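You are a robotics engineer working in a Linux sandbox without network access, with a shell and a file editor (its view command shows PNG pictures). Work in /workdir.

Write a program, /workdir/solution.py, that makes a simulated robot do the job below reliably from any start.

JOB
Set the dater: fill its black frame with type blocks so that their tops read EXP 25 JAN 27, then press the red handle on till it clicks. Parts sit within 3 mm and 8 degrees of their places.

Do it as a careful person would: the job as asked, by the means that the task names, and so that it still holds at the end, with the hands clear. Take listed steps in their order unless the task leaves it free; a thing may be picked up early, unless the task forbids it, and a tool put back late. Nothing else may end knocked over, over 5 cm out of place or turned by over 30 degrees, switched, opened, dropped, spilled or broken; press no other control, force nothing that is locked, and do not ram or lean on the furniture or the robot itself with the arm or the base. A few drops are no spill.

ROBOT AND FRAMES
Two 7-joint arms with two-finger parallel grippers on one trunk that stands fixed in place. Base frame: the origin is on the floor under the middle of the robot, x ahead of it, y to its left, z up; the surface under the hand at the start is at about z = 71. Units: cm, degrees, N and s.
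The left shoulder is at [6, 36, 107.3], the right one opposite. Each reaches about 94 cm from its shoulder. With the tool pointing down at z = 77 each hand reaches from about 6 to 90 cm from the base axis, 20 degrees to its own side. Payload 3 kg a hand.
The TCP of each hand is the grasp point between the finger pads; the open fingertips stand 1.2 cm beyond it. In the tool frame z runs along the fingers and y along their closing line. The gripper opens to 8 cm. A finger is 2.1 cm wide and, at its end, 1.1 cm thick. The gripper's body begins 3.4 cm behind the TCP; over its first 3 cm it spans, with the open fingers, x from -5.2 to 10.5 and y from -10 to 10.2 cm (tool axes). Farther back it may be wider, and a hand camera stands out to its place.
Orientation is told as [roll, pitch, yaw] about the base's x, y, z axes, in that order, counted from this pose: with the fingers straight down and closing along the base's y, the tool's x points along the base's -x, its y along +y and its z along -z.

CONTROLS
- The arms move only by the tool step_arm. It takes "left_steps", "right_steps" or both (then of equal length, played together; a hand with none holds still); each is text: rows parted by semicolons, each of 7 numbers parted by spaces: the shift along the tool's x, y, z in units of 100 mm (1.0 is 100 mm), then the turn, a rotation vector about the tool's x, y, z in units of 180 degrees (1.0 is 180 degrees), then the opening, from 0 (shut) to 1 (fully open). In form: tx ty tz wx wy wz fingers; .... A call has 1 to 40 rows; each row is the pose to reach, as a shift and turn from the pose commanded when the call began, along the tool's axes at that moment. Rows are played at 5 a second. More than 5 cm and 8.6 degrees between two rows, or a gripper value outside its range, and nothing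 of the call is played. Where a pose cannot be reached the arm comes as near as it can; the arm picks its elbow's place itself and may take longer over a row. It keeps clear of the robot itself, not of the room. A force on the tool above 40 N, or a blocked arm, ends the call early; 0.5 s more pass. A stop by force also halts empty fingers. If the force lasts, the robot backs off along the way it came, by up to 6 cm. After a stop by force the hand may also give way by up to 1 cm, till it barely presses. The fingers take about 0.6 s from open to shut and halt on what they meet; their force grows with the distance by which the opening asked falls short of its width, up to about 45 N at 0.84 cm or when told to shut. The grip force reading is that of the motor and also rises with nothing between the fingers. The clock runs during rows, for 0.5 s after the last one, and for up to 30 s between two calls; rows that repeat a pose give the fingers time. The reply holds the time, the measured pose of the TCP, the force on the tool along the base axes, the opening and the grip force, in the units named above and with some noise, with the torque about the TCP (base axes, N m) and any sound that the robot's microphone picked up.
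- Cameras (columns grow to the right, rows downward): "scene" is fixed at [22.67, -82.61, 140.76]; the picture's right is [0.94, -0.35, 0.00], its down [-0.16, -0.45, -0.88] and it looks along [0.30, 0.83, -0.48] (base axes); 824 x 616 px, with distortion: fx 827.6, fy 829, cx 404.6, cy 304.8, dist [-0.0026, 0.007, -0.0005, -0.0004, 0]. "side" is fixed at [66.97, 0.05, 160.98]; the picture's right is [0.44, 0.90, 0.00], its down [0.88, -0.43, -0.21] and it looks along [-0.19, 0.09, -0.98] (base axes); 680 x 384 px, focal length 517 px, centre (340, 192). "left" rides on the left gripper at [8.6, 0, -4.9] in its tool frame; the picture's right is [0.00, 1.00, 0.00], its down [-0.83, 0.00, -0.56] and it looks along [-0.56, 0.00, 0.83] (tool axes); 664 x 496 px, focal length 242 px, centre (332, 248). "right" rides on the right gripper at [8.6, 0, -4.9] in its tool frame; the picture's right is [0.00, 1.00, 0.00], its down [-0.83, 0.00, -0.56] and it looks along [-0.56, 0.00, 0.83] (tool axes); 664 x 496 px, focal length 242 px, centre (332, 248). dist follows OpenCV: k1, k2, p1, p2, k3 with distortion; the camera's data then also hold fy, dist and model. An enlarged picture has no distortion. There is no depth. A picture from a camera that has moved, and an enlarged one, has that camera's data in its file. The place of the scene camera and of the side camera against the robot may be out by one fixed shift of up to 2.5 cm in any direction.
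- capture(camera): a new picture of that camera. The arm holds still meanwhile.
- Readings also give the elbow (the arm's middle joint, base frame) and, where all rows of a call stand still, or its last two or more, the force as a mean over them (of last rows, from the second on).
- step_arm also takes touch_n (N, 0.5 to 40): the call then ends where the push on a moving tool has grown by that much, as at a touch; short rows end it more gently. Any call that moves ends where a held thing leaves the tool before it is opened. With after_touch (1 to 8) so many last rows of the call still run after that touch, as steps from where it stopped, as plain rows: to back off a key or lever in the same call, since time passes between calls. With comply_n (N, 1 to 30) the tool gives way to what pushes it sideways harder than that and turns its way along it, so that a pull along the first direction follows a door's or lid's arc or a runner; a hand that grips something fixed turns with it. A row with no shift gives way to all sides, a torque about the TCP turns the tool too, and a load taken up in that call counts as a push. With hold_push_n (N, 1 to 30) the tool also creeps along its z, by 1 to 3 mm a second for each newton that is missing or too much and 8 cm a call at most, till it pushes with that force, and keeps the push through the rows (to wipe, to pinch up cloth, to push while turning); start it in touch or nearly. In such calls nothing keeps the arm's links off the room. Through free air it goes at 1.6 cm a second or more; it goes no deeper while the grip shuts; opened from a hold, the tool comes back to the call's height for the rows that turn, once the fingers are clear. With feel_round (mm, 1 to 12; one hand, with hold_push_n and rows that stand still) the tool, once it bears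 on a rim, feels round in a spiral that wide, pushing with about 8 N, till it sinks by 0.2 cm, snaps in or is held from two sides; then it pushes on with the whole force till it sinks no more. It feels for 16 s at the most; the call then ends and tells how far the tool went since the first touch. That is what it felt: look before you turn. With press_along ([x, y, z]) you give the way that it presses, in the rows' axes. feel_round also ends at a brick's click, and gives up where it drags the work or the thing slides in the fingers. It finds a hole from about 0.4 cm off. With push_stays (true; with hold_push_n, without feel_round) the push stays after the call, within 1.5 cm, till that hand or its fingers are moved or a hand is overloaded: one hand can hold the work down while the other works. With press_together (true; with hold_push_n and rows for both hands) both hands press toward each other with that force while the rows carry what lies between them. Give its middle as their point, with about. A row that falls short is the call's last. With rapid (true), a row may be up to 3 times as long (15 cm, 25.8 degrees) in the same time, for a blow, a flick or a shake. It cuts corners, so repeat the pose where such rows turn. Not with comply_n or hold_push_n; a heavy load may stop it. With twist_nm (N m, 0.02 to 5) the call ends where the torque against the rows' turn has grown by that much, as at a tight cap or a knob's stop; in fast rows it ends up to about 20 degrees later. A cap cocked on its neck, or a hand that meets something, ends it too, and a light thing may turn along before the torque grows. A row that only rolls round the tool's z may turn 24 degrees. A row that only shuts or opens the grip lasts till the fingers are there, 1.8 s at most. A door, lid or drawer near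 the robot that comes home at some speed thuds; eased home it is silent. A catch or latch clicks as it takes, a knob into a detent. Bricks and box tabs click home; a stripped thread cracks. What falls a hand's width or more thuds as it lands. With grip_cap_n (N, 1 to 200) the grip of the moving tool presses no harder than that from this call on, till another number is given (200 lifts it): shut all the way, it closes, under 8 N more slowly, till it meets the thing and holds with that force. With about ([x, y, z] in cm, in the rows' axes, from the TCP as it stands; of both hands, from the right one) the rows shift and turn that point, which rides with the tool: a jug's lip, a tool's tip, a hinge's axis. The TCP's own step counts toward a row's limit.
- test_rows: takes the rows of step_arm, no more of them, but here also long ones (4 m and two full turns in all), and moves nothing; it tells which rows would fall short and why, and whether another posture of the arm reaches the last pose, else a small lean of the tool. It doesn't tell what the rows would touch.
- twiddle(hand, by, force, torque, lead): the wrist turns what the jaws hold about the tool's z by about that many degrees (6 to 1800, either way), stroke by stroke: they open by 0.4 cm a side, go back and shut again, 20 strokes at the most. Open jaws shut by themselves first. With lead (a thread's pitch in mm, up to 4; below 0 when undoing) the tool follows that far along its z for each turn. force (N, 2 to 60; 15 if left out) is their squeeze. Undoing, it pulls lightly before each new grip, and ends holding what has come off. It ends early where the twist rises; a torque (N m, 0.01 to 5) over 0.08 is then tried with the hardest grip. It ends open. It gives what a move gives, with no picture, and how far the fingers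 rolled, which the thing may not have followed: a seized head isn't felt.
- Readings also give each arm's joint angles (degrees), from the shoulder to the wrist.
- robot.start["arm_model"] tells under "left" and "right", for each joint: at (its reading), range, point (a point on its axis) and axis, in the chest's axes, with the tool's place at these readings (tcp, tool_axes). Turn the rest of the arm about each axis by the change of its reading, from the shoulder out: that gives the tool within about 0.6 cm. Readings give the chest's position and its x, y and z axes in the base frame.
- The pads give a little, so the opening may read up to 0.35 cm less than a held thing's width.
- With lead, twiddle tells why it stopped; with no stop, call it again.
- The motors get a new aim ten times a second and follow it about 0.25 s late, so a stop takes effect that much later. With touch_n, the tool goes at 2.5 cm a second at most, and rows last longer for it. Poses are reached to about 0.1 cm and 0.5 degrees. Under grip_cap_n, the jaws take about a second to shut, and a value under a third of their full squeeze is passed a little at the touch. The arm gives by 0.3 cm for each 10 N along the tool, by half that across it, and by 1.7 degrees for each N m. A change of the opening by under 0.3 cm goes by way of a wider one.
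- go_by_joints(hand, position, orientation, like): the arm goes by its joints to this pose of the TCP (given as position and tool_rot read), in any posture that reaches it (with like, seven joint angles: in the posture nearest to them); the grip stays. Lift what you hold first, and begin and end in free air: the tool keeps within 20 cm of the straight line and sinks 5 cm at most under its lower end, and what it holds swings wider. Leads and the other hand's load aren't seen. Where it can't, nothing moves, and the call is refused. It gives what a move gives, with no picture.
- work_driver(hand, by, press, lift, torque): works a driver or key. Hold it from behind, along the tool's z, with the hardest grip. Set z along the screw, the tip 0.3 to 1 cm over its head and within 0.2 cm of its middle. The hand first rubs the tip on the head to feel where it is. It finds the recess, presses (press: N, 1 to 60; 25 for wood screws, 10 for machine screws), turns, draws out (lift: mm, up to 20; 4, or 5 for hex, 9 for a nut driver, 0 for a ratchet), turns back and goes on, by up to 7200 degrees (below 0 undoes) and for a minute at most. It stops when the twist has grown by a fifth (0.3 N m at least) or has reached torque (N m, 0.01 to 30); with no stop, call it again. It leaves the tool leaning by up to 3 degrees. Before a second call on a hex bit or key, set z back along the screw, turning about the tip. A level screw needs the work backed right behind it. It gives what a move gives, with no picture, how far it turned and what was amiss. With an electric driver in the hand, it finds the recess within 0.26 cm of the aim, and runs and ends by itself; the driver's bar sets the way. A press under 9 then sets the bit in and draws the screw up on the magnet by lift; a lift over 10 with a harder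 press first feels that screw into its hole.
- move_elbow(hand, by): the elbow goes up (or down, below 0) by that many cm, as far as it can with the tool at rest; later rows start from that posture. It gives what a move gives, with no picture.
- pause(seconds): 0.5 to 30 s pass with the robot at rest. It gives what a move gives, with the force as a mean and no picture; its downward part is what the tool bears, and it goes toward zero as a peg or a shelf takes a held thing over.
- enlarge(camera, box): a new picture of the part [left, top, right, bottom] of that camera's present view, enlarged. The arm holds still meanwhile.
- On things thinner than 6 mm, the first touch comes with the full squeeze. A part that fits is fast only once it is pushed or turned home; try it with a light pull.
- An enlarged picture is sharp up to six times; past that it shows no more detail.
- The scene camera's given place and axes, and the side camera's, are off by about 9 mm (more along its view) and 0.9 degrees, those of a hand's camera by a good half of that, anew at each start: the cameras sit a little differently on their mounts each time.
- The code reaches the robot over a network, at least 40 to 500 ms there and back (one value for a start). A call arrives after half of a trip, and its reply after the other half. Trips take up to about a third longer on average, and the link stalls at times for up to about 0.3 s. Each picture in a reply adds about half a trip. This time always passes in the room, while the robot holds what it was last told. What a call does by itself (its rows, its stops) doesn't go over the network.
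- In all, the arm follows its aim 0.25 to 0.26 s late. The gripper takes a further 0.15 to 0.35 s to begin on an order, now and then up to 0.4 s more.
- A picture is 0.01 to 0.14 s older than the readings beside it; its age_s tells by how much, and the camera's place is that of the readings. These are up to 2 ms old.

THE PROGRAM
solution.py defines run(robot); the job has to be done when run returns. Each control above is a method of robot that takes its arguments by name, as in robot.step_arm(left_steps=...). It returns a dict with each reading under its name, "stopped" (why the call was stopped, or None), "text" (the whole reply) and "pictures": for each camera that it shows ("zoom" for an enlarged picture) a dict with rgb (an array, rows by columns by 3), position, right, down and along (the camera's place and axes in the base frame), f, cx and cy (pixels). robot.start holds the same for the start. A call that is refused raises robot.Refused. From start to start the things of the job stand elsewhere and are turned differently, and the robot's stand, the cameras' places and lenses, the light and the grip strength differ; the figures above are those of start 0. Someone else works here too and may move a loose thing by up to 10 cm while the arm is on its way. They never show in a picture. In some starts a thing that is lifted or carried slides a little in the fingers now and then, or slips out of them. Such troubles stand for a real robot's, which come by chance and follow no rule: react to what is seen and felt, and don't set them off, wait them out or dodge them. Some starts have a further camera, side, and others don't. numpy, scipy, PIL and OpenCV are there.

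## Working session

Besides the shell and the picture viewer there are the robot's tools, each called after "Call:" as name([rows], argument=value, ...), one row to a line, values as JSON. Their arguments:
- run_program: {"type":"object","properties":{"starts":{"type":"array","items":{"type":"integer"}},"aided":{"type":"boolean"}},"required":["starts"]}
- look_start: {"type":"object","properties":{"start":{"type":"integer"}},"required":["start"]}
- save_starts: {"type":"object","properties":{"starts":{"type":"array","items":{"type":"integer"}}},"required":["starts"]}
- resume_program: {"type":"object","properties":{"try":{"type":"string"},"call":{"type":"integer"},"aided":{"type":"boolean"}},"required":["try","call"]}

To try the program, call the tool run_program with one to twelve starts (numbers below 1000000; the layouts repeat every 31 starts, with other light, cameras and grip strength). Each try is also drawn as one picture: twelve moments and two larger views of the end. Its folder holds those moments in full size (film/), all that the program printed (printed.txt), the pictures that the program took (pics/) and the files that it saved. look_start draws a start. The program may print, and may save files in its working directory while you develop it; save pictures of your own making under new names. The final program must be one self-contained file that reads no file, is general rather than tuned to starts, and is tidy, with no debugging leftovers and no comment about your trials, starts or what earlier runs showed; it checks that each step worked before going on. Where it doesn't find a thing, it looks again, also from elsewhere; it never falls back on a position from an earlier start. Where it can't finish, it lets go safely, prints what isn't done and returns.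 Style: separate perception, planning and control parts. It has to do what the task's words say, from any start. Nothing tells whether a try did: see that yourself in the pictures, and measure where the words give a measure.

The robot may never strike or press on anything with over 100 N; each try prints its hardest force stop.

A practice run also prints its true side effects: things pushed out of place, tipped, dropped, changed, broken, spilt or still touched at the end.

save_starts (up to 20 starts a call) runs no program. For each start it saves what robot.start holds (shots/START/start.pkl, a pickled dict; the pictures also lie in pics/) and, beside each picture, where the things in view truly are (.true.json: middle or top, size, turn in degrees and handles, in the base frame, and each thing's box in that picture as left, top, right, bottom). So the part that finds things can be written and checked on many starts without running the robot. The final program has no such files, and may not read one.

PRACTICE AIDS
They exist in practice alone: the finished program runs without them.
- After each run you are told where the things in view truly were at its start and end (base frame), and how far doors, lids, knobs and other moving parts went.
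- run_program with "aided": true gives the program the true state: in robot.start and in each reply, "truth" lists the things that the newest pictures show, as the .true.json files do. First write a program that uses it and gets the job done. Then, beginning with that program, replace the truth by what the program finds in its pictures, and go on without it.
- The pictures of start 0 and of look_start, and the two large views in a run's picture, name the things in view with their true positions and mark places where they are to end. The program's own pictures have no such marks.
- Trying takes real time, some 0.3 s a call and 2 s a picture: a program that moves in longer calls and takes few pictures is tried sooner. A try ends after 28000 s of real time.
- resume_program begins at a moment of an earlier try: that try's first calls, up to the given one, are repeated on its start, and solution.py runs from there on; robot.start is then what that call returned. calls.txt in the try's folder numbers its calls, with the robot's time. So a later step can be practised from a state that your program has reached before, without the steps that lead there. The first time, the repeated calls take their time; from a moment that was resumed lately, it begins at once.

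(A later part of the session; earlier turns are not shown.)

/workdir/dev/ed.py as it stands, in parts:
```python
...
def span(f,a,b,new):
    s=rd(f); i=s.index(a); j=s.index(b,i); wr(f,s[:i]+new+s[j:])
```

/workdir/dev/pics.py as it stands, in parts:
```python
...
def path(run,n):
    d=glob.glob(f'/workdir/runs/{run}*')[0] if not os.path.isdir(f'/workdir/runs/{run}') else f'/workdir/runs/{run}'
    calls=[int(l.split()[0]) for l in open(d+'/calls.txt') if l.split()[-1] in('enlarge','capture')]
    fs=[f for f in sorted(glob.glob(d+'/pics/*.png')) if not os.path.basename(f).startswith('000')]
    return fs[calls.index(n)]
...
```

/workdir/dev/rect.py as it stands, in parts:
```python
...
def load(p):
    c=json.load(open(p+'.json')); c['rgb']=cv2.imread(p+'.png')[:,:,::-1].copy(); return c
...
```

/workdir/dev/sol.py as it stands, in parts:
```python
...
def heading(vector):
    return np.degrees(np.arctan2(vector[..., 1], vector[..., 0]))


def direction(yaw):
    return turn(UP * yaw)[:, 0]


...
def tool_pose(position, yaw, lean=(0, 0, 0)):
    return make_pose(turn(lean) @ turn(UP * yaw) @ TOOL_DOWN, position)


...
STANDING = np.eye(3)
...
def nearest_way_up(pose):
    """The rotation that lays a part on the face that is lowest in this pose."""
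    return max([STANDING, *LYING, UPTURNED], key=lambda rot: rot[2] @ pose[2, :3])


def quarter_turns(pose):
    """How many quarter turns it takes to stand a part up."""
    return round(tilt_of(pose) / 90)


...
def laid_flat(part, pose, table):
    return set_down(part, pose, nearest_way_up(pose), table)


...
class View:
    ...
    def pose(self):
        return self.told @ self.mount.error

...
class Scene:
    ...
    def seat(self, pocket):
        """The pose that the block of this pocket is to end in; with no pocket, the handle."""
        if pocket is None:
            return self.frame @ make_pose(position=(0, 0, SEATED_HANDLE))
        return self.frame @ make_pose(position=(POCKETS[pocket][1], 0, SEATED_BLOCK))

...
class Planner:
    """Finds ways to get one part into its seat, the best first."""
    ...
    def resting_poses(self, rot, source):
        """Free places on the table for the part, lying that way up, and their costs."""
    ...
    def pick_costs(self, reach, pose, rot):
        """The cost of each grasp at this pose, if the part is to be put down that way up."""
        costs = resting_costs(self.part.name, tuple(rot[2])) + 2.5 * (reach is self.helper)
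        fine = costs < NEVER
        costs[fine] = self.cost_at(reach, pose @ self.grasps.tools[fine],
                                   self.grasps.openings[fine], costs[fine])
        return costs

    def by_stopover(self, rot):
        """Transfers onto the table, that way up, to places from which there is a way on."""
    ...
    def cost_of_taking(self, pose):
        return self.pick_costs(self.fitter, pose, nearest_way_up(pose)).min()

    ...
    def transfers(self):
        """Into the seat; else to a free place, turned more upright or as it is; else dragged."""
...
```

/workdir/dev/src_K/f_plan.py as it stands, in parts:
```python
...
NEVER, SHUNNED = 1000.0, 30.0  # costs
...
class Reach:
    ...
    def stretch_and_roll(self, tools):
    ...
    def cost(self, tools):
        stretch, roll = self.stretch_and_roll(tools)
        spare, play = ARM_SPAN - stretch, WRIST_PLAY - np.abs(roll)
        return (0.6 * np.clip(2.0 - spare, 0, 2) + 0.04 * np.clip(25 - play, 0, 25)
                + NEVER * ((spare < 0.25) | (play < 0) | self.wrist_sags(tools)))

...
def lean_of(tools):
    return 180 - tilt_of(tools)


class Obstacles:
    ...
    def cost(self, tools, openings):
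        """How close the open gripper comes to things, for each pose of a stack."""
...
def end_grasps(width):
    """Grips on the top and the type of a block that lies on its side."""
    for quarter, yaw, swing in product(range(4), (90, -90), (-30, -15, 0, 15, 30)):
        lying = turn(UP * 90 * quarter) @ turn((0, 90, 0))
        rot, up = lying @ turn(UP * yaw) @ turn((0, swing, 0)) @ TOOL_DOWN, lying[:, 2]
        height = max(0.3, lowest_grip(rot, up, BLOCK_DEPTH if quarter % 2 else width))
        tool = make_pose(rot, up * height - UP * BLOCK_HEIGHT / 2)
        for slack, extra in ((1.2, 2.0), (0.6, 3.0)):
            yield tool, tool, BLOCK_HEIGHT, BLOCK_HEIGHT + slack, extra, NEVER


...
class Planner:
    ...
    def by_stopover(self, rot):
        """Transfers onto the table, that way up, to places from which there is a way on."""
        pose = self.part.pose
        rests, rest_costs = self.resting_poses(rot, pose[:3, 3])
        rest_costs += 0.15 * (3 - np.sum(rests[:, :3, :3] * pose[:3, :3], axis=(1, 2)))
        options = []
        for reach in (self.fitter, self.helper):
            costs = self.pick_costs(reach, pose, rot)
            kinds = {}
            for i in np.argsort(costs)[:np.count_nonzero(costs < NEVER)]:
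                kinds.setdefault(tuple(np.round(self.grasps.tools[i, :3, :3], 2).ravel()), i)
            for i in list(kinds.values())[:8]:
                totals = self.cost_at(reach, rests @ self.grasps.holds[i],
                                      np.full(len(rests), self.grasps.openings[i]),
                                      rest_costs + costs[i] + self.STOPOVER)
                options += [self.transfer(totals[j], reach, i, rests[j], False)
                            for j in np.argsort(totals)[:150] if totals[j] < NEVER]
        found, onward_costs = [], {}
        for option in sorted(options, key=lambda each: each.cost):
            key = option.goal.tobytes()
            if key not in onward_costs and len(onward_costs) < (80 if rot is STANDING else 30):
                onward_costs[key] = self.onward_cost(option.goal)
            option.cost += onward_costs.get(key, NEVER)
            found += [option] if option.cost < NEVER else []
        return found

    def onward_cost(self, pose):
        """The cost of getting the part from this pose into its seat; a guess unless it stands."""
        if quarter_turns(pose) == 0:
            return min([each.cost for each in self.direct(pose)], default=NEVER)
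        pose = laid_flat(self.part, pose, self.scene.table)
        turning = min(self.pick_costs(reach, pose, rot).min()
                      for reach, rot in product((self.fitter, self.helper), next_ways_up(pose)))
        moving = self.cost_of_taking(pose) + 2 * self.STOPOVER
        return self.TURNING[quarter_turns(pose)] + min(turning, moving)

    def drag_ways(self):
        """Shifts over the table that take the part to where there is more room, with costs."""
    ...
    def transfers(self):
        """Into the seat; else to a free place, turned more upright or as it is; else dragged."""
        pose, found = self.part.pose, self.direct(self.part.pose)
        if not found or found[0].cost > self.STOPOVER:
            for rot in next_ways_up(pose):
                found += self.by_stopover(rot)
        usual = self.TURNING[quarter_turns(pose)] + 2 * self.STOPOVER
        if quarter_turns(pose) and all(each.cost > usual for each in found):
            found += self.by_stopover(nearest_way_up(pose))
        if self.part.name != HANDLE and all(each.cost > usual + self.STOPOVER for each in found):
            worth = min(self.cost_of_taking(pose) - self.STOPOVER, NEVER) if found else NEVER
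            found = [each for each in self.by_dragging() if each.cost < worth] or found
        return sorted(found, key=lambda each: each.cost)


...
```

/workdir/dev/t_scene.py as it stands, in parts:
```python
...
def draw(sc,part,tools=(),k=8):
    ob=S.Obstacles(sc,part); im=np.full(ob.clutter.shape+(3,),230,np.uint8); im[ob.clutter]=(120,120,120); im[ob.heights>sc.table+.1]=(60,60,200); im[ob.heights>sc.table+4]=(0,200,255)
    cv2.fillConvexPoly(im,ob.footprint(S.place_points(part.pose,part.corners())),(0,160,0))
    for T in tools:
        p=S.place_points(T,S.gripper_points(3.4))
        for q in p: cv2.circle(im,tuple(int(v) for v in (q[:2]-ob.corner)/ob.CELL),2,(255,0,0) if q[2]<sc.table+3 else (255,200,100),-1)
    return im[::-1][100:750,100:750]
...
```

```bash
cd /workdir && sed -n '/found#401/,+14p' runs/035_start130/log.txt | cut -c1-330; echo; grep -n "TEST" runs/035_start134/log.txt | head -3 | cut -c1-330; sed -n '/hold#457/,+22p' runs/035_start134/log.txt | cut -c1-200; grep -c TEST runs/035_start*/log.txt; grep -c TEST runs/03[123]*/log.txt | grep -v ":0"
```

```text
 566.1    found#401 ['[54.23 14.43 71.66 | 161.1 t90.0]']
 569.8   glance#404 5 MISSED [54.23 14.43 71.66 | 161.1 t90.0] res 0 err[ 0.05  0.04 -0.04] yaw-17.0 tilt 90
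 574.6   glance#407 5 MISSED [54.23 14.43 71.66 | 161.1 t90.0] res 0 err[ 0.05  0.04 -0.04] yaw-17.0 tilt 90
 574.6    TEST left hand would fall short: row 10, 11, 12, 13, 14, 15, 16, 17, 18, 19, 20 (row 10: joint 5, 6 at its end (1 is at the shoulder); short by 0.2 cm and 3.0 degrees; another posture of the arm reaches the last pose)
 574.6 !! Setback a pose is out of reach in play
 574.6    TEST left hand would fall short: row 8, 9, 10, 11, 12, 13, 14, 15, 16, 17, 18, 19, 20 (row 8: joint 5, 6 at its end (1 is at the shoulder); short by 0.3 cm and 3.0 degrees; another posture of the arm reaches the last pose)
 574.6 !! Setback a pose is out of reach in play
 574.6    TEST left hand would fall short: row 16, 17, 18, 19, 20 (row 16: joint 6, 7 at its end (1 is at the shoulder); short by 0.5 cm and 7.0 degrees; another posture of the arm reaches the last pose)
 574.6 !! Setback a pose is out of reach in play
 574.6    TEST left hand would fall short: row 9, 10, 11, 12, 13, 14, 15, 16, 17, 18, 19, 20 (row 9: joint 5, 6 at its end (1 is at the shoulder); short by 0.2 cm and 6.0 degrees; another posture of the arm reaches the last pose)
 574.6 !! Setback a pose is out of reach in play
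 574.6    TEST left hand would fall short: row 10, 11, 12, 13, 14, 15, 16, 17, 18, 19, 20 (row 10: joint 5, 6 at its end (1 is at the shoulder); short by 0.2 cm and 3.0 degrees; another posture of the arm reaches the last pose)
 574.6 !! Setback a pose is out of reach in play
 574.6    TEST left hand would fall short: row 10, 11, 12, 13, 14, 15, 16, 17, 18, 19, 20 (row 10: joint 5, 6 at its end (1 is at the shoulder); short by 0.3 cm and 4.0 degrees; another posture of the arm reaches the last pose)
 574.6 !! Setback a pose is out of reach in play

95: 706.6    TEST left hand would fall short: row 11, 12, 13, 14 (row 11: joint 1, 2 at its end (1 is at the shoulder); short by 0.3 cm and 6.0 degrees; another posture of the arm reaches the last pose)
97: 706.6    TEST left hand would fall short: row 6, 7, 8, 9 (row 6: joint 1, 2 at its end (1 is at the shoulder); short by 0.3 cm and 3.0 degrees; another posture of the arm reaches the last pose)
100: 711.4    TEST left hand would fall short: row 2, 3, 4, 5, 6, 7, 8, 9, 10, 11, 12, 13, 14, 15, 16, 17, 18, 19, 20 (row 2: joint 1, 2 at its end (1 is at the shoulder); short by 0.3 cm and 5.0 degrees; another posture of the arm reaches the last pose)
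 680.0   hold#457 MISSED [74.53 -5.54 78.25 | -99.8 t90.2]  err[-0.02 -0.02 -0.05] yaw176.2 tilt 90
 688.9    #463 {'touch_n': 4.0} [74.36, -6.57, 72.69] [0.3, 0.5, -0.7] 2.08 ['stopped in row 4 (right hand): the force on the tool changed by as much as was asked; the commanded pose now l']
 692.4   glance#466 5 seen [74.54 -5.50 71.67 | -99.8 t90.0] res 0 err[ 0.09 -0.08 -0.03] yaw-176.2 tilt 90
 706.6   glance#474 5 MISSED [74.54 -5.50 71.67 | -99.8 t90.0] res 0 err[ 0.09 -0.08 -0.03] yaw-176.2 tilt 90
 706.6    TEST left hand would fall short: row 11, 12, 13, 14 (row 11: joint 1, 2 at its end (1 is at the shoulder); short by 0.3 cm and 6.0 degrees; another posture of the arm reaches the last pose)
 706.6 !! Setback a pose is out of reach in play
 706.6    TEST left hand would fall short: row 6, 7, 8, 9 (row 6: joint 1, 2 at its end (1 is at the shoulder); short by 0.3 cm and 3.0 degrees; another posture of the arm reaches the last pose)
 706.6 !! Setback a pose is out of reach in play
 711.4   glance#479 5 MISSED [74.54 -5.50 71.67 | -99.8 t90.0] res 0 err[ 0.09 -0.08 -0.03] yaw-176.2 tilt 90
 711.4    TEST left hand would fall short: row 2, 3, 4, 5, 6, 7, 8, 9, 10, 11, 12, 13, 14, 15, 16, 17, 18, 19, 20 (row 2: joint 1, 2 at its end (1 is at the shoulder); short by 0.3 cm and 5.0 degrees;
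 711.4 !! Setback a pose is out of reach in play
 711.4    TEST left hand would fall short: row 2, 3, 4, 5, 6, 7, 8, 9, 10, 11, 12, 13, 14, 15, 16, 17, 18, 19, 20 (row 2: joint 1, 2 at its end (1 is at the shoulder); short by 0.3 cm and 4.0 degrees;
 711.4 !! Setback a pose is out of reach in play
 711.4    TEST left hand would fall short: row 2, 3, 4, 5, 6, 7, 8, 9, 10, 11, 12, 13, 14, 15, 16, 17, 18, 19, 20 (row 2: joint 1, 2 at its end (1 is at the shoulder); short by 0.2 cm and 5.0 degrees;
 711.4 !! Setback a pose is out of reach in play
 711.4    TEST left hand would fall short: row 2, 3, 4, 5, 6, 7, 8, 9, 10, 11, 12, 13, 14, 15, 16, 17, 18, 19, 20 (row 2: joint 1, 2 at its end (1 is at the shoulder); short by 0.3 cm and 3.0 degrees;
 711.4 !! Setback a pose is out of reach in play
 711.4    TEST left hand would fall short: row 2, 3, 4, 5, 6, 7, 8, 9, 10, 11, 12, 13, 14, 15, 16, 17, 18, 19, 20 (row 2: joint 1, 2 at its end (1 is at the shoulder); short by 0.4 cm and 4.0 degrees;
 711.4 !! Setback a pose is out of reach in play
 711.4    TEST left hand would fall short: row 4, 5, 6, 7, 8, 9, 10, 11, 12, 13, 14, 15, 16, 17, 18, 19, 20 (row 4: joint 1 at its end (1 is at the shoulder); short by 0.4 cm and 3.0 degrees; another 
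 711.4 !! Setback a pose is out of reach in play
 711.4    TEST left hand would fall short: row 11, 13, 14, 15, 16, 17, 18, 19, 20 (row 11: joint 1 at its end (1 is at the shoulder); short by 0.2 cm and 3.0 degrees; another posture of the arm reache
 711.4 !! Setback a pose is out of reach in play
runs/035_start127/log.txt:0
runs/035_start128/log.txt:0
runs/035_start129/log.txt:0
runs/035_start130/log.txt:728
runs/035_start131/log.txt:13
runs/035_start132/log.txt:5
runs/035_start134/log.txt:1111
runs/035_start135/log.txt:7
```

```bash
cd /workdir && grep -c go_by runs/035*/calls.txt; grep go_by runs/035_start134/calls.txt | head -5;  grep -v "TEST\|out of reach in play" runs/035_start134/log.txt | sed -n '/glance#479/,+60p' | cut -c1-140 | grep -v "glance\|TRUE" | head -40; grep TEST runs/035_start13[04]/log.txt | sed -e 's/.*(row [0-9]*: //' -e 's/short by[^;]*;//' | sort | uniq -c | sort -rn | head -12
```

```text
runs/035_start127/calls.txt:0
runs/035_start128/calls.txt:0
runs/035_start129/calls.txt:2
runs/035_start130/calls.txt:4
runs/035_start131/calls.txt:0
runs/035_start132/calls.txt:1
runs/035_start134/calls.txt:1
runs/035_start135/calls.txt:1
2228 1768.2 s go_by_joints
 711.4 !! search 5 near [74.54 -5.5  71.67]
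 866.8    found#818 ['[74.25 -5.69 71.55 | 55.2 t43.1]']
 881.5 !! search 5 near [74.25 -5.69 71.55]
1224.1 !! Unfinished the 5 block was not found in search
1224.1 == 2 4
1228.2 !! search 2 near [ 63.02 -14.25  71.81]
1379.8    found#1678 ['[78.58 16.49 74.57 | -135.4 t0.2]', '[62.89 -14.46 71.64 | -86.3 t45.2]']
1383.9 !! search 2 near [ 62.89 -14.46  71.64]
1710.4 !! Unfinished the 2 block was not found in search
1710.4 == 7 5
1714.5   plan final cost 2.2 fitter open 3.4 tool [68.38 9.20 74.12 | 30.3 l0.0] grasp [0.   0.   0.15] goal [72.48 10.38 74.56 | -135.0 t0.
1731.1   grip 7 gap 2.09 at [68.32 9.19 74.09 | 30.3 l0.3]
1743.7   hold#2205 moved [-0.11 -0.03  0.01] [ 0.1  0.1 -0. ] [72.39 10.36 77.97 | -135.4 t0.2]  err[-0.11 -0.04 -0.03] yaw-0.4 tilt 0
1749.0   touch at [-0.04  0.03  0.05]
1749.0   hold#2210 moved [-0.04  0.01  0.  ] [ 0.  -0.1  0. ] [72.52 10.35 74.61 | -135.0 t0.3]  err[-0.09 -0.06 -0.09] yaw0.0 tilt 0
1749.0   in True [-0.    0.05  0.05]
1753.8 == EXP 0
1759.0   plan final cost 0.6 fitter open 3.4 tool [76.81 2.12 73.77 | -53.2 l0.0] grasp [ 0.   0.  -0.2] goal [80.34 18.23 74.56 | -135.0 t0
1793.8   plan STOPOVER cost 9.9 fitter open 4.0 tool [76.81 2.12 73.77 | 36.9 l0.0] grasp [ 0.   0.  -0.2] goal [76.00 3.50 73.97 | -80.0 t0
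1810.7   grip EXP gap 2.71 at [76.89 2.18 73.77 | 36.9 l0.2]
1815.0   hold#2266 moved [ 0.02  0.03 -0.04] [-0.   0.2 -0. ] [75.90 3.50 80.66 | -80.2 t0.2]  err[-0.1   0.   -0.04] yaw-0.2 tilt 0
1823.5    #2272 {'touch_n': 4.0} [76.03, 3.44, 73.74] [-0.6, 1.0, 0.1] 2.71 ['stopped in row 4 (left hand): the force on the tool changed by
1830.2   plan final cost 1.0 fitter open 3.4 tool [75.92 3.40 74.12 | -79.7 l0.0] grasp [0.   0.   0.15] goal [80.34 18.23 74.56 | -135.0 t0
1842.4   grip EXP gap 2.11 at [75.88 3.41 74.10 | -79.6 l0.1]
1850.7   hold#2293 moved [-0.03 -0.05 -0.03] [-1.2  0.2  0.1] [80.28 18.21 77.96 | -135.2 t1.4]  err[-0.09 -0.01 -0.04] yaw-0.2 tilt 2
1855.7   touch at [ 0.01 -0.01  0.13]
1855.7   hold#2298 moved [-0.   -0.    0.01] [-0.  -0.1 -0.1] [80.32 18.23 74.67 | -135.1 t0.2]  err[-0.08  0.02 -0.03] yaw-0.1 tilt 0
1855.7   in True [ 0.01 -0.01  0.12]
1860.6 == JAN 3
1864.1   plan final cost 4.5 fitter open 2.8 tool [72.34 17.38 74.12 | -121.0 l0.0] grasp [-0.6   0.    0.15] goal [75.53 13.42 74.56 | -135
1875.4   grip JAN gap 2.08 at [72.35 17.34 74.15 | -121.2 l0.1]
1882.4   hold#2320 moved [-0.03 -0.03 -0.03] [0.1 0.  0.1] [75.48 13.49 78.01 | -135.2 t0.2]  err[-0.03 -0.01  0.01] yaw-0.2 tilt 0
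1887.8   touch at [-0.01 -0.    0.02]
    766 joint 1 at its end (1 is at the shoulder);  another posture of the arm reaches the last pose)
    628 joint 5, 6 at its end (1 is at the shoulder);  another posture of the arm reaches the last pose)
    313 joint 1, 2 at its end (1 is at the shoulder);  another posture of the arm reaches the last pose)
     77 joint 6, 7 at its end (1 is at the shoulder);  another posture of the arm reaches the last pose)
     13 joint 1, 7 at its end (1 is at the shoulder);  another posture of the arm reaches the last pose)
     11 joint 5, 6, 7 at its end (1 is at the shoulder);  another posture of the arm reaches the last pose)
      2 the arm would meet the other arm;  no clear posture reaches the last pose from here; it does with the tool turned by [8.0, -28.0, -8.0] degrees about the base axes)
      2 joint 5, 6 at its end (1 is at the shoulder);  no clear posture reaches the last pose from here; it does with the tool turned by [-13.0, -7.0, -4.0] degrees about the base axes)
      2 joint 1, 2 at its end (1 is at the shoulder);  no clear posture reaches the last pose from here; it does with the tool turned by [-13.0, 7.0, -4.0] degrees about the base
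      2 joint 1, 2 at its end (1 is at the shoulder);  no clear posture reaches the last pose from here; it does with the tool turned by [-10.0, -10.0, -4.0] degrees about the base axes)
      2 joint 1 at its end (1 is at the shoulder);  no clear posture reaches the last pose from here; it does with the tool turned by [-15.0, 1.0, -3.0] degrees about
      2 joint 1 at its end (1 is at the shoulder);  no clear posture reaches the last pose from here; it does with the tool turned by [-14.0, 0.0, -4.0] degrees about the base axes)
```

```bash
cd /workdir && python3 dev/pics.py 035_start135 337 340 345 334 035_start127 647 650 655 644 035_start130 404 407 401 398
```

```text
(no output)
```

View /workdir/dev/t1.png

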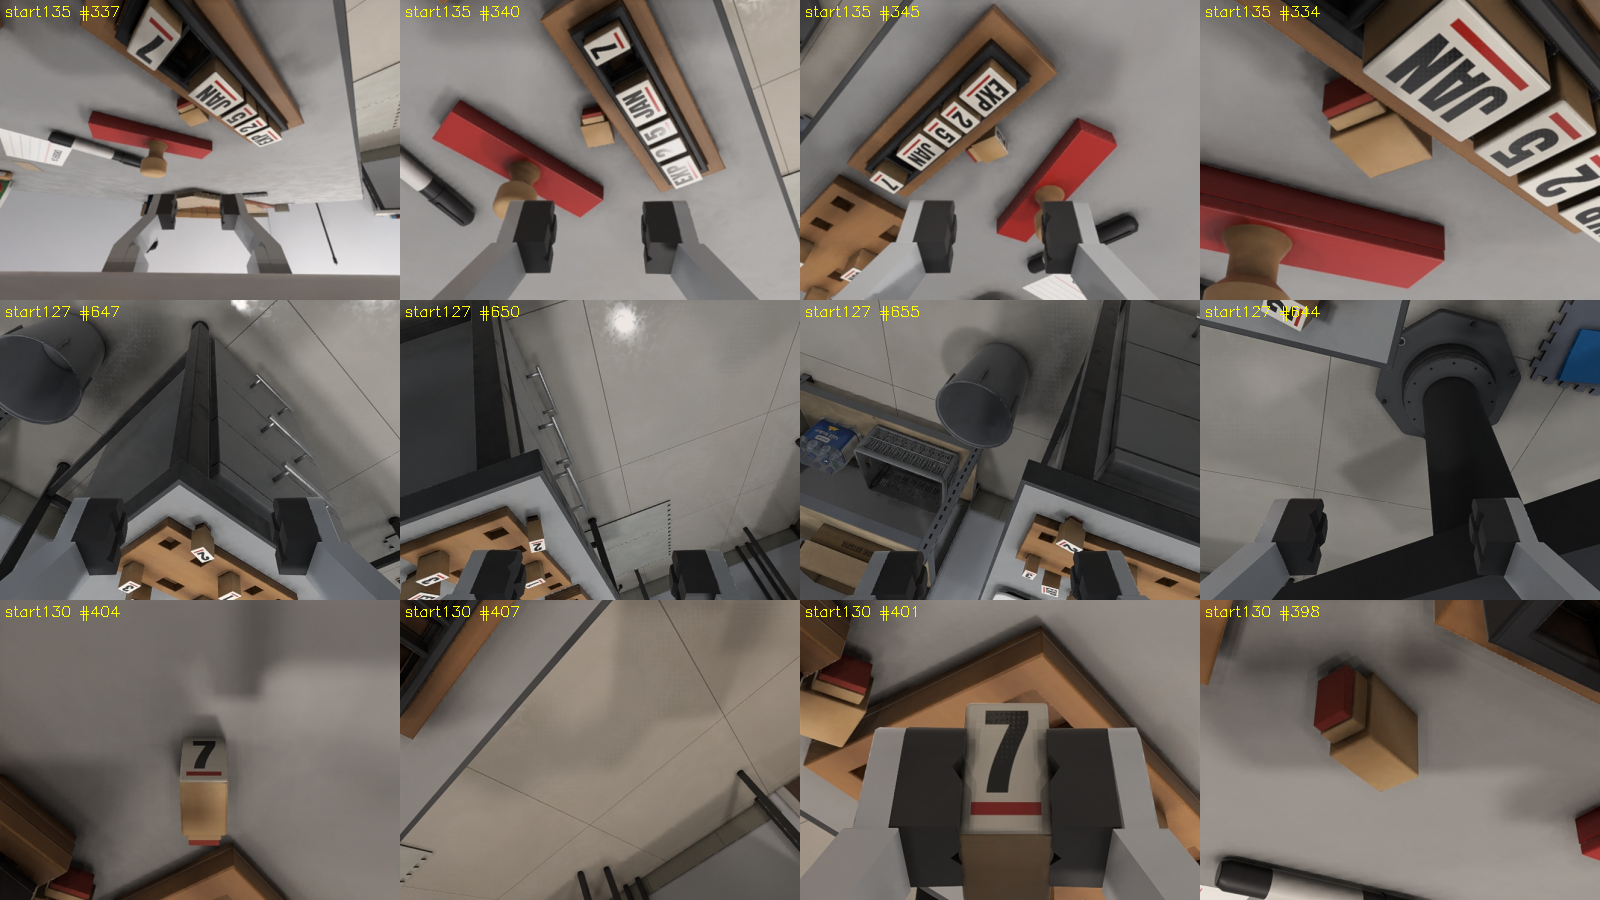

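```bash
cd /workdir && for s in 135 127 130; do ls runs/035_start$s/pics/*.png | wc -l; grep -c "enlarge\|capture" runs/035_start$s/calls.txt; ls runs/035_start$s/pics | grep png | sed -n '1,8p;$p' | tr '\n' ' '; echo; done; ls runs/035_start135/pics | grep png | cut -c1-3 | tr '\n' ' '; cat runs/035_start135/pics/$(ls runs/035_start135/pics | grep json | sed -n 30p); df -h /workdir | tail -1
```

```text
382
378
000_left.png 000_right.png 000_scene.png 000_side.png 006_left.png 007_zoom.png 008_zoom.png 009_zoom.png 998_zoom.png 
315
311
000_left.png 000_right.png 000_scene.png 000_side.png 006_left.png 007_zoom.png 008_zoom.png 009_zoom.png 998_zoom.png 
712
708
000_left.png 000_right.png 000_scene.png 000_side.png 006_left.png 007_zoom.png 008_zoom.png 009_zoom.png 998_zoom.png 
000 000 000 000 006 007 008 009 010 013 014 015 016 018 021 022 023 024 025 029 032 036 039 043 047 059 064 067 071 074 080 083 087 093 097 100 100 101 101 101 101 102 102 102 103 103 103 104 104 104 104 105 105 106 106 106 107 107 107 108 108 108 108 109 109 109 110 110 110 111 111 111 112 112 112 113 113 113 114 114 114 114 114 115 115 116 116 116 117 117 117 118 118 118 118 119 119 119 120 120 120 121 121 122 122 122 122 123 123 123 124 124 124 125 125 125 125 126 126 126 127 127 127 128 128 128 129 129 129 130 130 130 131 131 131 131 132 132 132 133 133 133 134 134 135 135 135 135 136 136 136 137 137 137 138 138 138 138 139 139 139 139 140 140 140 141 141 141 142 142 142 143 143 143 143 144 144 157 163 166 170 175 178 182 190 193 196 200 203 211 215 224 228 231 235 242 252 262 271 274 286 291 294 298 299 303 307 310 313 318 322 325 328 333 337 340 343 348 351 355 358 361 364 369 373 376 379 384 385 389 393 396 399 402 405 408 414 417 420 423 426 429 435 438 441 444 449 450 455 458 461 464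 467 470 473 479 482 485 488 491 494 500 503 506 509 514 515 519 522 526 529 532 535 538 543 546 550 553 556 559 564 567 570 574 579 580 584 587 590 593 598 601 605 608 611 616 621 624 630 633 637 640 643 650 660 669 683 689 692 695 699 704 717 722 725 729 733 737 740 743 752 761 765 768 780 785 789 793 796 800 803 806 809 821 830 834 837 848 855 858 862 863 866 870 873 878 881 884 887 890 895 898 901 904 910 911 915 918 921 924 927 930 933 938 941 944 947 950 953 959 962 965 968 973 974 978 981 984 987 992 995 998 {"position": [80.43, -9.28, 90.77], "right": [-0.4752, -0.8241, -0.3084], "down": [-0.8038, 0.2639, 0.5332], "along": [-0.358, 0.5013, -0.7878], "f": 487.0, "cx": 332.0, "cy": 271.1, "age_s": 0.051}/dev/vda        252G  4.3G   77G   6% /
```

```bash
cd /workdir && sed -i "s|sorted(glob.glob(d+'/pics/\*.png'))|sorted(glob.glob(d+'/pics/*.png'),key=lambda f:int(os.path.basename(f).split('_')[0]))|" dev/pics.py && python3 dev/pics.py 035_start135 337 340 345 334 035_start127 647 650 655 644 035_start130 404 407 401 398
```

```text
(no output)
```

View /workdir/dev/t1.png

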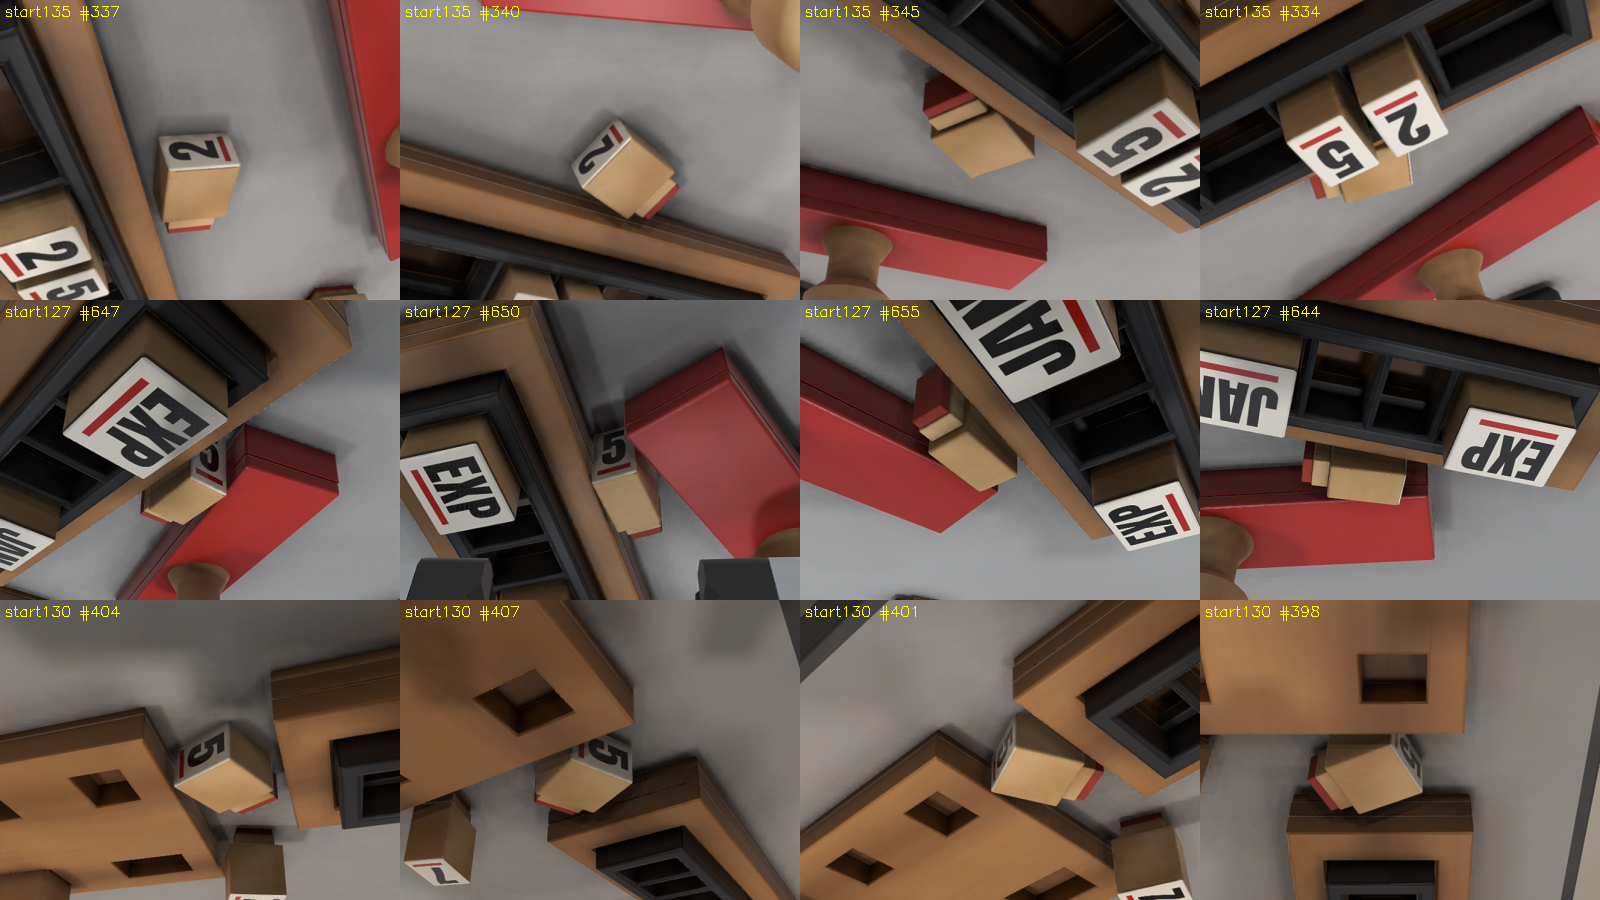

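```bash
cd /workdir && export OMP_NUM_THREADS=1 OPENBLAS_NUM_THREADS=1; cat > /tmp/tl.py <<'E'
import sys,time; sys.path.insert(0,'/workdir/dev'); import t_scene as T; S=T.S; import numpy as np, cv2
np.set_printoptions(precision=1,suppress=True,linewidth=200)
ims=[]
for f in ('035_start129/scene3','035_start134/scene4'):
    sc,part,pocket=T.load(f'runs/{f}.pkl'); print(f,part.name,part.pose[:3,3],part.pose[2,:3],S.heading(part.pose[:3,2]))
    P=S.Planner(sc,part,sc.seat(pocket),T.L,T.R)
    rests,costs=P.resting_poses(S.nearest_way_up(part.pose),part.pose[:3,3]); print(len(rests))
    t=time.time(); out=[]
    for r in rests:
        out.append([P.pick_costs(re,r,S.STANDING).min() for re in (T.L,T.R)])
    out=np.array(out); print('ms each',(time.time()-t)/len(rests)*1e3)
    h=np.round(S.heading(rests[:,:3,2])).astype(int)
    for y in np.unique(h): 
        m=h==y; print(y,m.sum(),out[m].min(0),(out[m]<10).sum(0), (out[m]+costs[m,None]).min())
    im=T.draw(sc,part).copy()
    for r,o in zip(rests,out.min(1)): cv2.circle(im,(int((r[0,3]-20)*10-100),int(901-1-(r[1,3]+45)*10-100)),3 if o<10 else 1,(255,0,0),-1)
    ims.append(im)
cv2.imwrite('dev/t2.png',np.hstack(ims))
E
python3 /tmp/tl.py
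```

```text
035_start129/scene3 5 [74.6 21.5 71.8] [ 1. -0. -0.] 19.7
1888
ms each 13.01862097392648
-160 108 [5.6 8.1] [23 16] 6.874729785047046
-140 108 [5.6 8.3] [26 14] 7.392133063139998
-120 108 [5.6 9.8] [44 15] 7.2459021406296324
-100 105 [6.1 9.8] [21  5] 7.690599749239573
-80 103 [1001.    10.5] [0 0] 12.2334099990242
-60 102 [1001.     8.1] [0 1] 10.686928953278628
-40 102 [6.8 8.4] [1 1] 9.10497821698574
-20 102 [5.7 8.1] [2 2] 7.456160611906851
0 102 [ 8.4 27. ] [2 0] 10.30054501008235
20 107 [   6.1 1003.5] [6 0] 7.71162427935473
40 106 [   5.6 1003.5] [19  0] 7.239450489003416
60 105 [   5.6 1003.5] [42  0] 7.048538340544812
80 105 [   5.6 1003.5] [57  0] 6.765855610628092
100 105 [   5.6 1003.5] [35  0] 7.139180767234805
120 104 [5.6 9.1] [24  1] 7.11675934366691
140 105 [ 5.6 10.2] [20  0] 7.038781620698798
160 105 [5.6 9.2] [11  1] 7.143811415517694
180 106 [5.6 9.8] [11  2] 7.604900801725128
035_start134/scene4 5 [74.4 -5.5 71.7] [ 1. -0. -0.] 79.89982546685329
1770
ms each 11.611416784383483
-160 104 [6.6 8.1] [13 21] 9.84436607014043
-140 104 [7.5 9.8] [ 9 30] 10.276002405775351
-120 102 [8.7 9.8] [ 1 31] 11.594930249506305
-100 94 [1001.     9.8] [ 0 12] 11.910254254145851
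-80 92 [1001.    11.5] [0 0] 15.500303547115989
-60 87 [1001.    27.5] [0 0] 29.74268141892296
-40 88 [1001.    27.7] [0 0] 29.917059709808225
-20 89 [1001.    27.7] [0 0] 30.10993187789299
0 95 [1001.     9.8] [0 3] 12.361163259308869
20 98 [1001.    10.2] [0 0] 13.084880334591318
40 100 [1001.  1003.5] [0 0] 1003.0889201120652
60 100 [   9.9 1003.5] [1 0] 12.297909498870577
80 101 [   7.3 1003.5] [6 0] 9.741387707143161
100 102 [   8.2 1003.5] [1 0] 10.836056369052866
120 103 [ 7.3 11.5] [6 0] 10.386234650251508
140 104 [5.8 9.2] [2 1] 9.004405180812805
160 104 [25.2 26.5] [0 0] 27.332504847069742
180 103 [8.  9.8] [5 2] 11.3399353875663
```

```bash
cd /workdir && export OMP_NUM_THREADS=1 OPENBLAS_NUM_THREADS=1; python3 - <<'E'
import sys; sys.path.insert(0,'/workdir/dev'); from ed import *
span('f_plan.py','        found, onward_costs = [], {}\n','    def onward_cost(','''        return self.with_way_on(options, 80 if rot is STANDING else 400)

    def with_way_on(self, options, most_goals):
        """The best of these transfers, once the cost of what has to follow is added."""
        found, onward_costs, least = [], {}, NEVER
        for option in sorted(options, key=lambda each: each.cost):
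            key = option.goal.tobytes()
            if (option.cost + self.TURNING[quarter_turns(option.goal)] > least
                    or len(onward_costs) > most_goals):
                break
            if key not in onward_costs:
                onward_costs[key] = self.onward_cost(option.goal)
            option.cost += onward_costs[key]
            if option.cost < least:
                found, least = [option], option.cost
        return found

''')
E
cat > /tmp/tl2.py <<'E'
import sys,glob; sys.path.insert(0,'/workdir/dev'); from t_up import *
for f in sys.argv[1:]:
    sc,b,k=load(f'runs/{f}.pkl'); print(f,b.name,b.pose[:3,3],end=' '); seq(sc,b,k)
E
python3 /tmp/tl2.py 035_start129/scene1 035_start129/scene3 035_start134/scene1 035_start134/scene2 035_start134/scene4 035_start127/scene1 035_start128/scene1 035_start128/scene2; nproc
```

```text
035_start129/scene1 5 [70.  20.1 71.7] 12s 30.0 l0>0 t90 w2.2 [79. 32.] | 18.8 l35>55 t0 w2.2 [82. 38.] | 1.4 l0>0 t0 w2.2 [66.7 25.7]
035_start129/scene3 5 [74.6 21.5 71.8] 8s 29.8 l0>0 t90 w2.2 [79. 32.] | 18.8 l35>55 t0 w2.2 [82. 38.] | 1.4 l0>0 t0 w2.2 [66.7 25.7]
035_start134/scene1 2 [ 63.8 -10.9  71.7] 61s 2.1 l0>0 t90 w0.0 [ 62.8 -14.8] | 34.3 l0>0 t90 w2.2 [71.5 -7. ] | 34.6 l10>10 t90 w2.2 [71.5 -7. ] | 34.6 l10>10 t90 w2.2 [71.5 -7. ] | 34.6 l10>10 t90 w2.2 [71.5 -7. ] | 34.6 l10>10 t90 w2.2 [71.5 -7. ]
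035_start134/scene2 5 [ 73.5 -15.   71.7] 52s R43.0 l0>0 t90 w3.0 [74.5 -5.5] | R35.1 l0>0 t90 w2.2 [74.5 -5.5] | R35.1 l0>0 t90 w2.2 [74.5 -5.5] | R35.1 l0>0 t90 w2.2 [74.5 -5.5] | R35.1 l0>0 t90 w2.2 [74.5 -5.5] | R35.1 l0>0 t90 w2.2 [74.5 -5.5]
035_start134/scene4 5 [74.4 -5.5 71.7] 49s R35.1 l0>0 t90 w2.2 [74.5 -5.5] | R35.1 l0>0 t90 w2.2 [74.5 -5.5] | R35.1 l0>0 t90 w2.2 [74.5 -5.5] | R35.1 l0>0 t90 w2.2 [74.5 -5.5] | R35.1 l0>0 t90 w2.2 [74.5 -5.5] | R35.1 l0>0 t90 w2.2 [74.5 -5.5]
035_start127/scene1 2 [90.  14.7 71.7] 0s NONE
035_start128/scene1 2 [59.1  5.2 71. ] 10s 34.2 l0>60 t120 w1.0 [79.  30.5] | 14.9 l30>59 t0 w1.4 [77.5 29. ] | 0.0 l0>0 t0 w2.2 [64.4 16.5]
035_start128/scene2 5 [69.3  3.  71.7] 11s 36.2 l14>15 t90 w2.2 [76.  18.5] | 18.2 l35>54 t0 w2.2 [76. 17.] | 1.4 l0>0 t0 w2.2 [63.2 15.2]
1
```

```bash
cd /workdir && export OMP_NUM_THREADS=1 OPENBLAS_NUM_THREADS=1; cat > /tmp/tl.py <<'E'
import sys,time; sys.path.insert(0,'/workdir/dev'); import t_scene as T; S=T.S; import numpy as np, cv2
np.set_printoptions(precision=1,suppress=True,linewidth=200)
ims=[]
for f,xy in (('035_start134/scene4',None),('035_start134/scene1',1)):
    sc,part,pocket=T.load(f'runs/{f}.pkl')
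    if xy:
        for _ in range(2): part.pose=S.laid_flat(part,S.Planner(sc,part,sc.seat(pocket),T.L,T.R).transfers()[0].goal,sc.table)
    print(f,part.name,part.pose[:3,3],part.pose[2,:3],S.heading(part.pose[:3,2]))
    P=S.Planner(sc,part,sc.seat(pocket),T.L,T.R)
    print('onward',P.onward_cost(part.pose),[P.pick_costs(r,part.pose,S.STANDING).min() for r in (T.L,T.R)],P.cost_of_taking(part.pose))
    old=P.with_way_on
    def w(options,n):
        o=sorted(options,key=lambda e:e.cost); print(len(o),[(round(e.cost,1),e.reach is T.L,e.goal[:2,3],round(P.onward_cost(e.goal),1)) for e in o[:4]]); return old(options,n)
    P.with_way_on=w
    F=P.by_stopover(S.STANDING); print([(e.cost,e.goal[:2,3]) for e in F])
    ims.append(T.draw(sc,part,[part.pose@e.grasp for e in F]+[e.goal@e.hold for e in F]))
cv2.imwrite('dev/t2.png',np.hstack(ims))
E
python3 /tmp/tl.py
```

```text
035_start134/scene4 5 [74.4 -5.5 71.7] [ 1. -0. -0.] 79.89982546685329
onward 21.643159931913008 [np.float64(7.643159931913007), np.float64(1003.5)] 3.3810826636690114
89 [(np.float64(25.8), True, array([82. , -2.5]), 1000.0), (np.float64(26.1), True, array([82. , -2.5]), 1000.0), (np.float64(36.8), True, array([77.5, -4. ]), np.float64(12.0)), (np.float64(36.9), True, array([77.5, -5.5]), np.float64(12.7))]
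[(np.float64(39.343026724718456), array([71.5, -8.5]))]
035_start134/scene1 2 [71.5 -7.  71.7] [-1.  0.  0.] 79.99999999999999
onward 21.321334142080605 [np.float64(7.321334142080605), np.float64(1003.5)] 2.0333404186355986
37 [(np.float64(38.7), True, array([89.5, 23. ]), 1000.0), (np.float64(39.2), True, array([ 68.5, -10. ]), np.float64(0.1)), (np.float64(39.9), True, array([ 70., -10.]), np.float64(0.8)), (np.float64(40.3), True, array([ 70. , -11.5]), np.float64(8.5))]
[(np.float64(39.27993612221075), array([ 68.5, -10. ]))]
```

```bash
cd /workdir && export OMP_NUM_THREADS=1 OPENBLAS_NUM_THREADS=1; python3 - <<'E'
import sys; sys.path.insert(0,'/workdir/dev'); from ed import *
rep('f_plan.py','''            found += self.by_stopover(nearest_way_up(pose))
''','''            found += [each for each in self.by_stopover(nearest_way_up(pose))
                      if self.onward_cost(each.goal) < self.onward_cost(pose) - 2]
''')
rep('f_plan.py','(-30, -15, 0, 15, 30)):','range(-45, 50, 15)):')
E
python3 /tmp/tl2.py 035_start134/scene1 035_start134/scene2 035_start134/scene4 035_start127/scene1; cat > /tmp/tl.py <<'E'
import sys,time; sys.path.insert(0,'/workdir/dev'); import t_scene as T; S=T.S; import numpy as np, cv2
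np.set_printoptions(precision=1,suppress=True,linewidth=200)
sc,part,pocket=T.load(f'runs/035_start127/scene1.pkl'); P=S.Planner(sc,part,sc.seat(pocket),T.L,T.R)
tools=part.pose@P.grasps.tools; ok=(T.L.cost(tools)<100)&(S.lean_of(tools)<62); print(ok.sum(), np.unique(np.round(S.lean_of(tools[ok]))), np.unique(P.grasps.widths[ok]))
for lean in range(0,60,10):
    c=part.pose[:3,3]+[0,-1.1,1.9]; h=S.heading(c-T.L.shoulder)
    t=S.tool_pose(c,h,-lean*S.direction(h+90)); print(lean,T.L.stretch_and_roll(t),T.L.cost(t))
print(P.drag_ways()[:3])
cv2.imwrite('dev/t2.png',T.draw(sc,part))
E
python3 /tmp/tl.py
```

```text
035_start134/scene1 2 [ 63.8 -10.9  71.7] 25s 2.1 l0>0 t90 w0.0 [ 62.8 -14.8] | 34.3 l0>0 t90 w2.2 [71.5 -7. ] | 39.3 l30>59 t0 w2.2 [ 68.5 -10. ] | 0.1 l0>0 t0 w2.2 [78.6 16.5]
035_start134/scene2 5 [ 73.5 -15.   71.7] 17s R43.0 l0>0 t90 w3.0 [74.5 -5.5] | 41.8 l30>59 t0 w2.2 [71.5 -8.5] | 2.3 l0>0 t0 w2.2 [77.3 15.2]
035_start134/scene4 5 [74.4 -5.5 71.7] 10s 39.3 l35>54 t0 w2.2 [71.5 -8.5] | 2.3 l0>0 t0 w2.2 [77.3 15.2]
035_start127/scene1 2 [90.  14.7 71.7] 2s 43.8 l44>45 t90 w3.0 [88. 23.] | 18.9 l35>54 t0 w2.2 [83.5 23. ] | 0.7 l0>0 t0 w2.2 [71.6 16.5]
4 [45.] [3.]
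0 (np.float64(79.21856234154623), np.float64(45.0)) 1001.2
10 (np.float64(76.14555922957558), np.float64(45.0)) 1001.2
20 (np.float64(73.64881377680103), np.float64(45.0)) 1001.2
30 (np.float64(71.86758040469759), np.float64(45.0)) 1001.1805482428185
40 (np.float64(70.91139427425956), np.float64(45.0)) 0.606836564555735
50 (np.float64(70.84296814396916), np.float64(45.0)) 1000.5657808863815
[(array([-3.9, -1. ,  0. ]), np.float64(0.7999999999999999)), (array([-2.8, -2.8,  0. ]), np.float64(0.7999999999999999)), (array([-2. , -3.5,  0. ]), np.float64(0.7999999999999999))]
```

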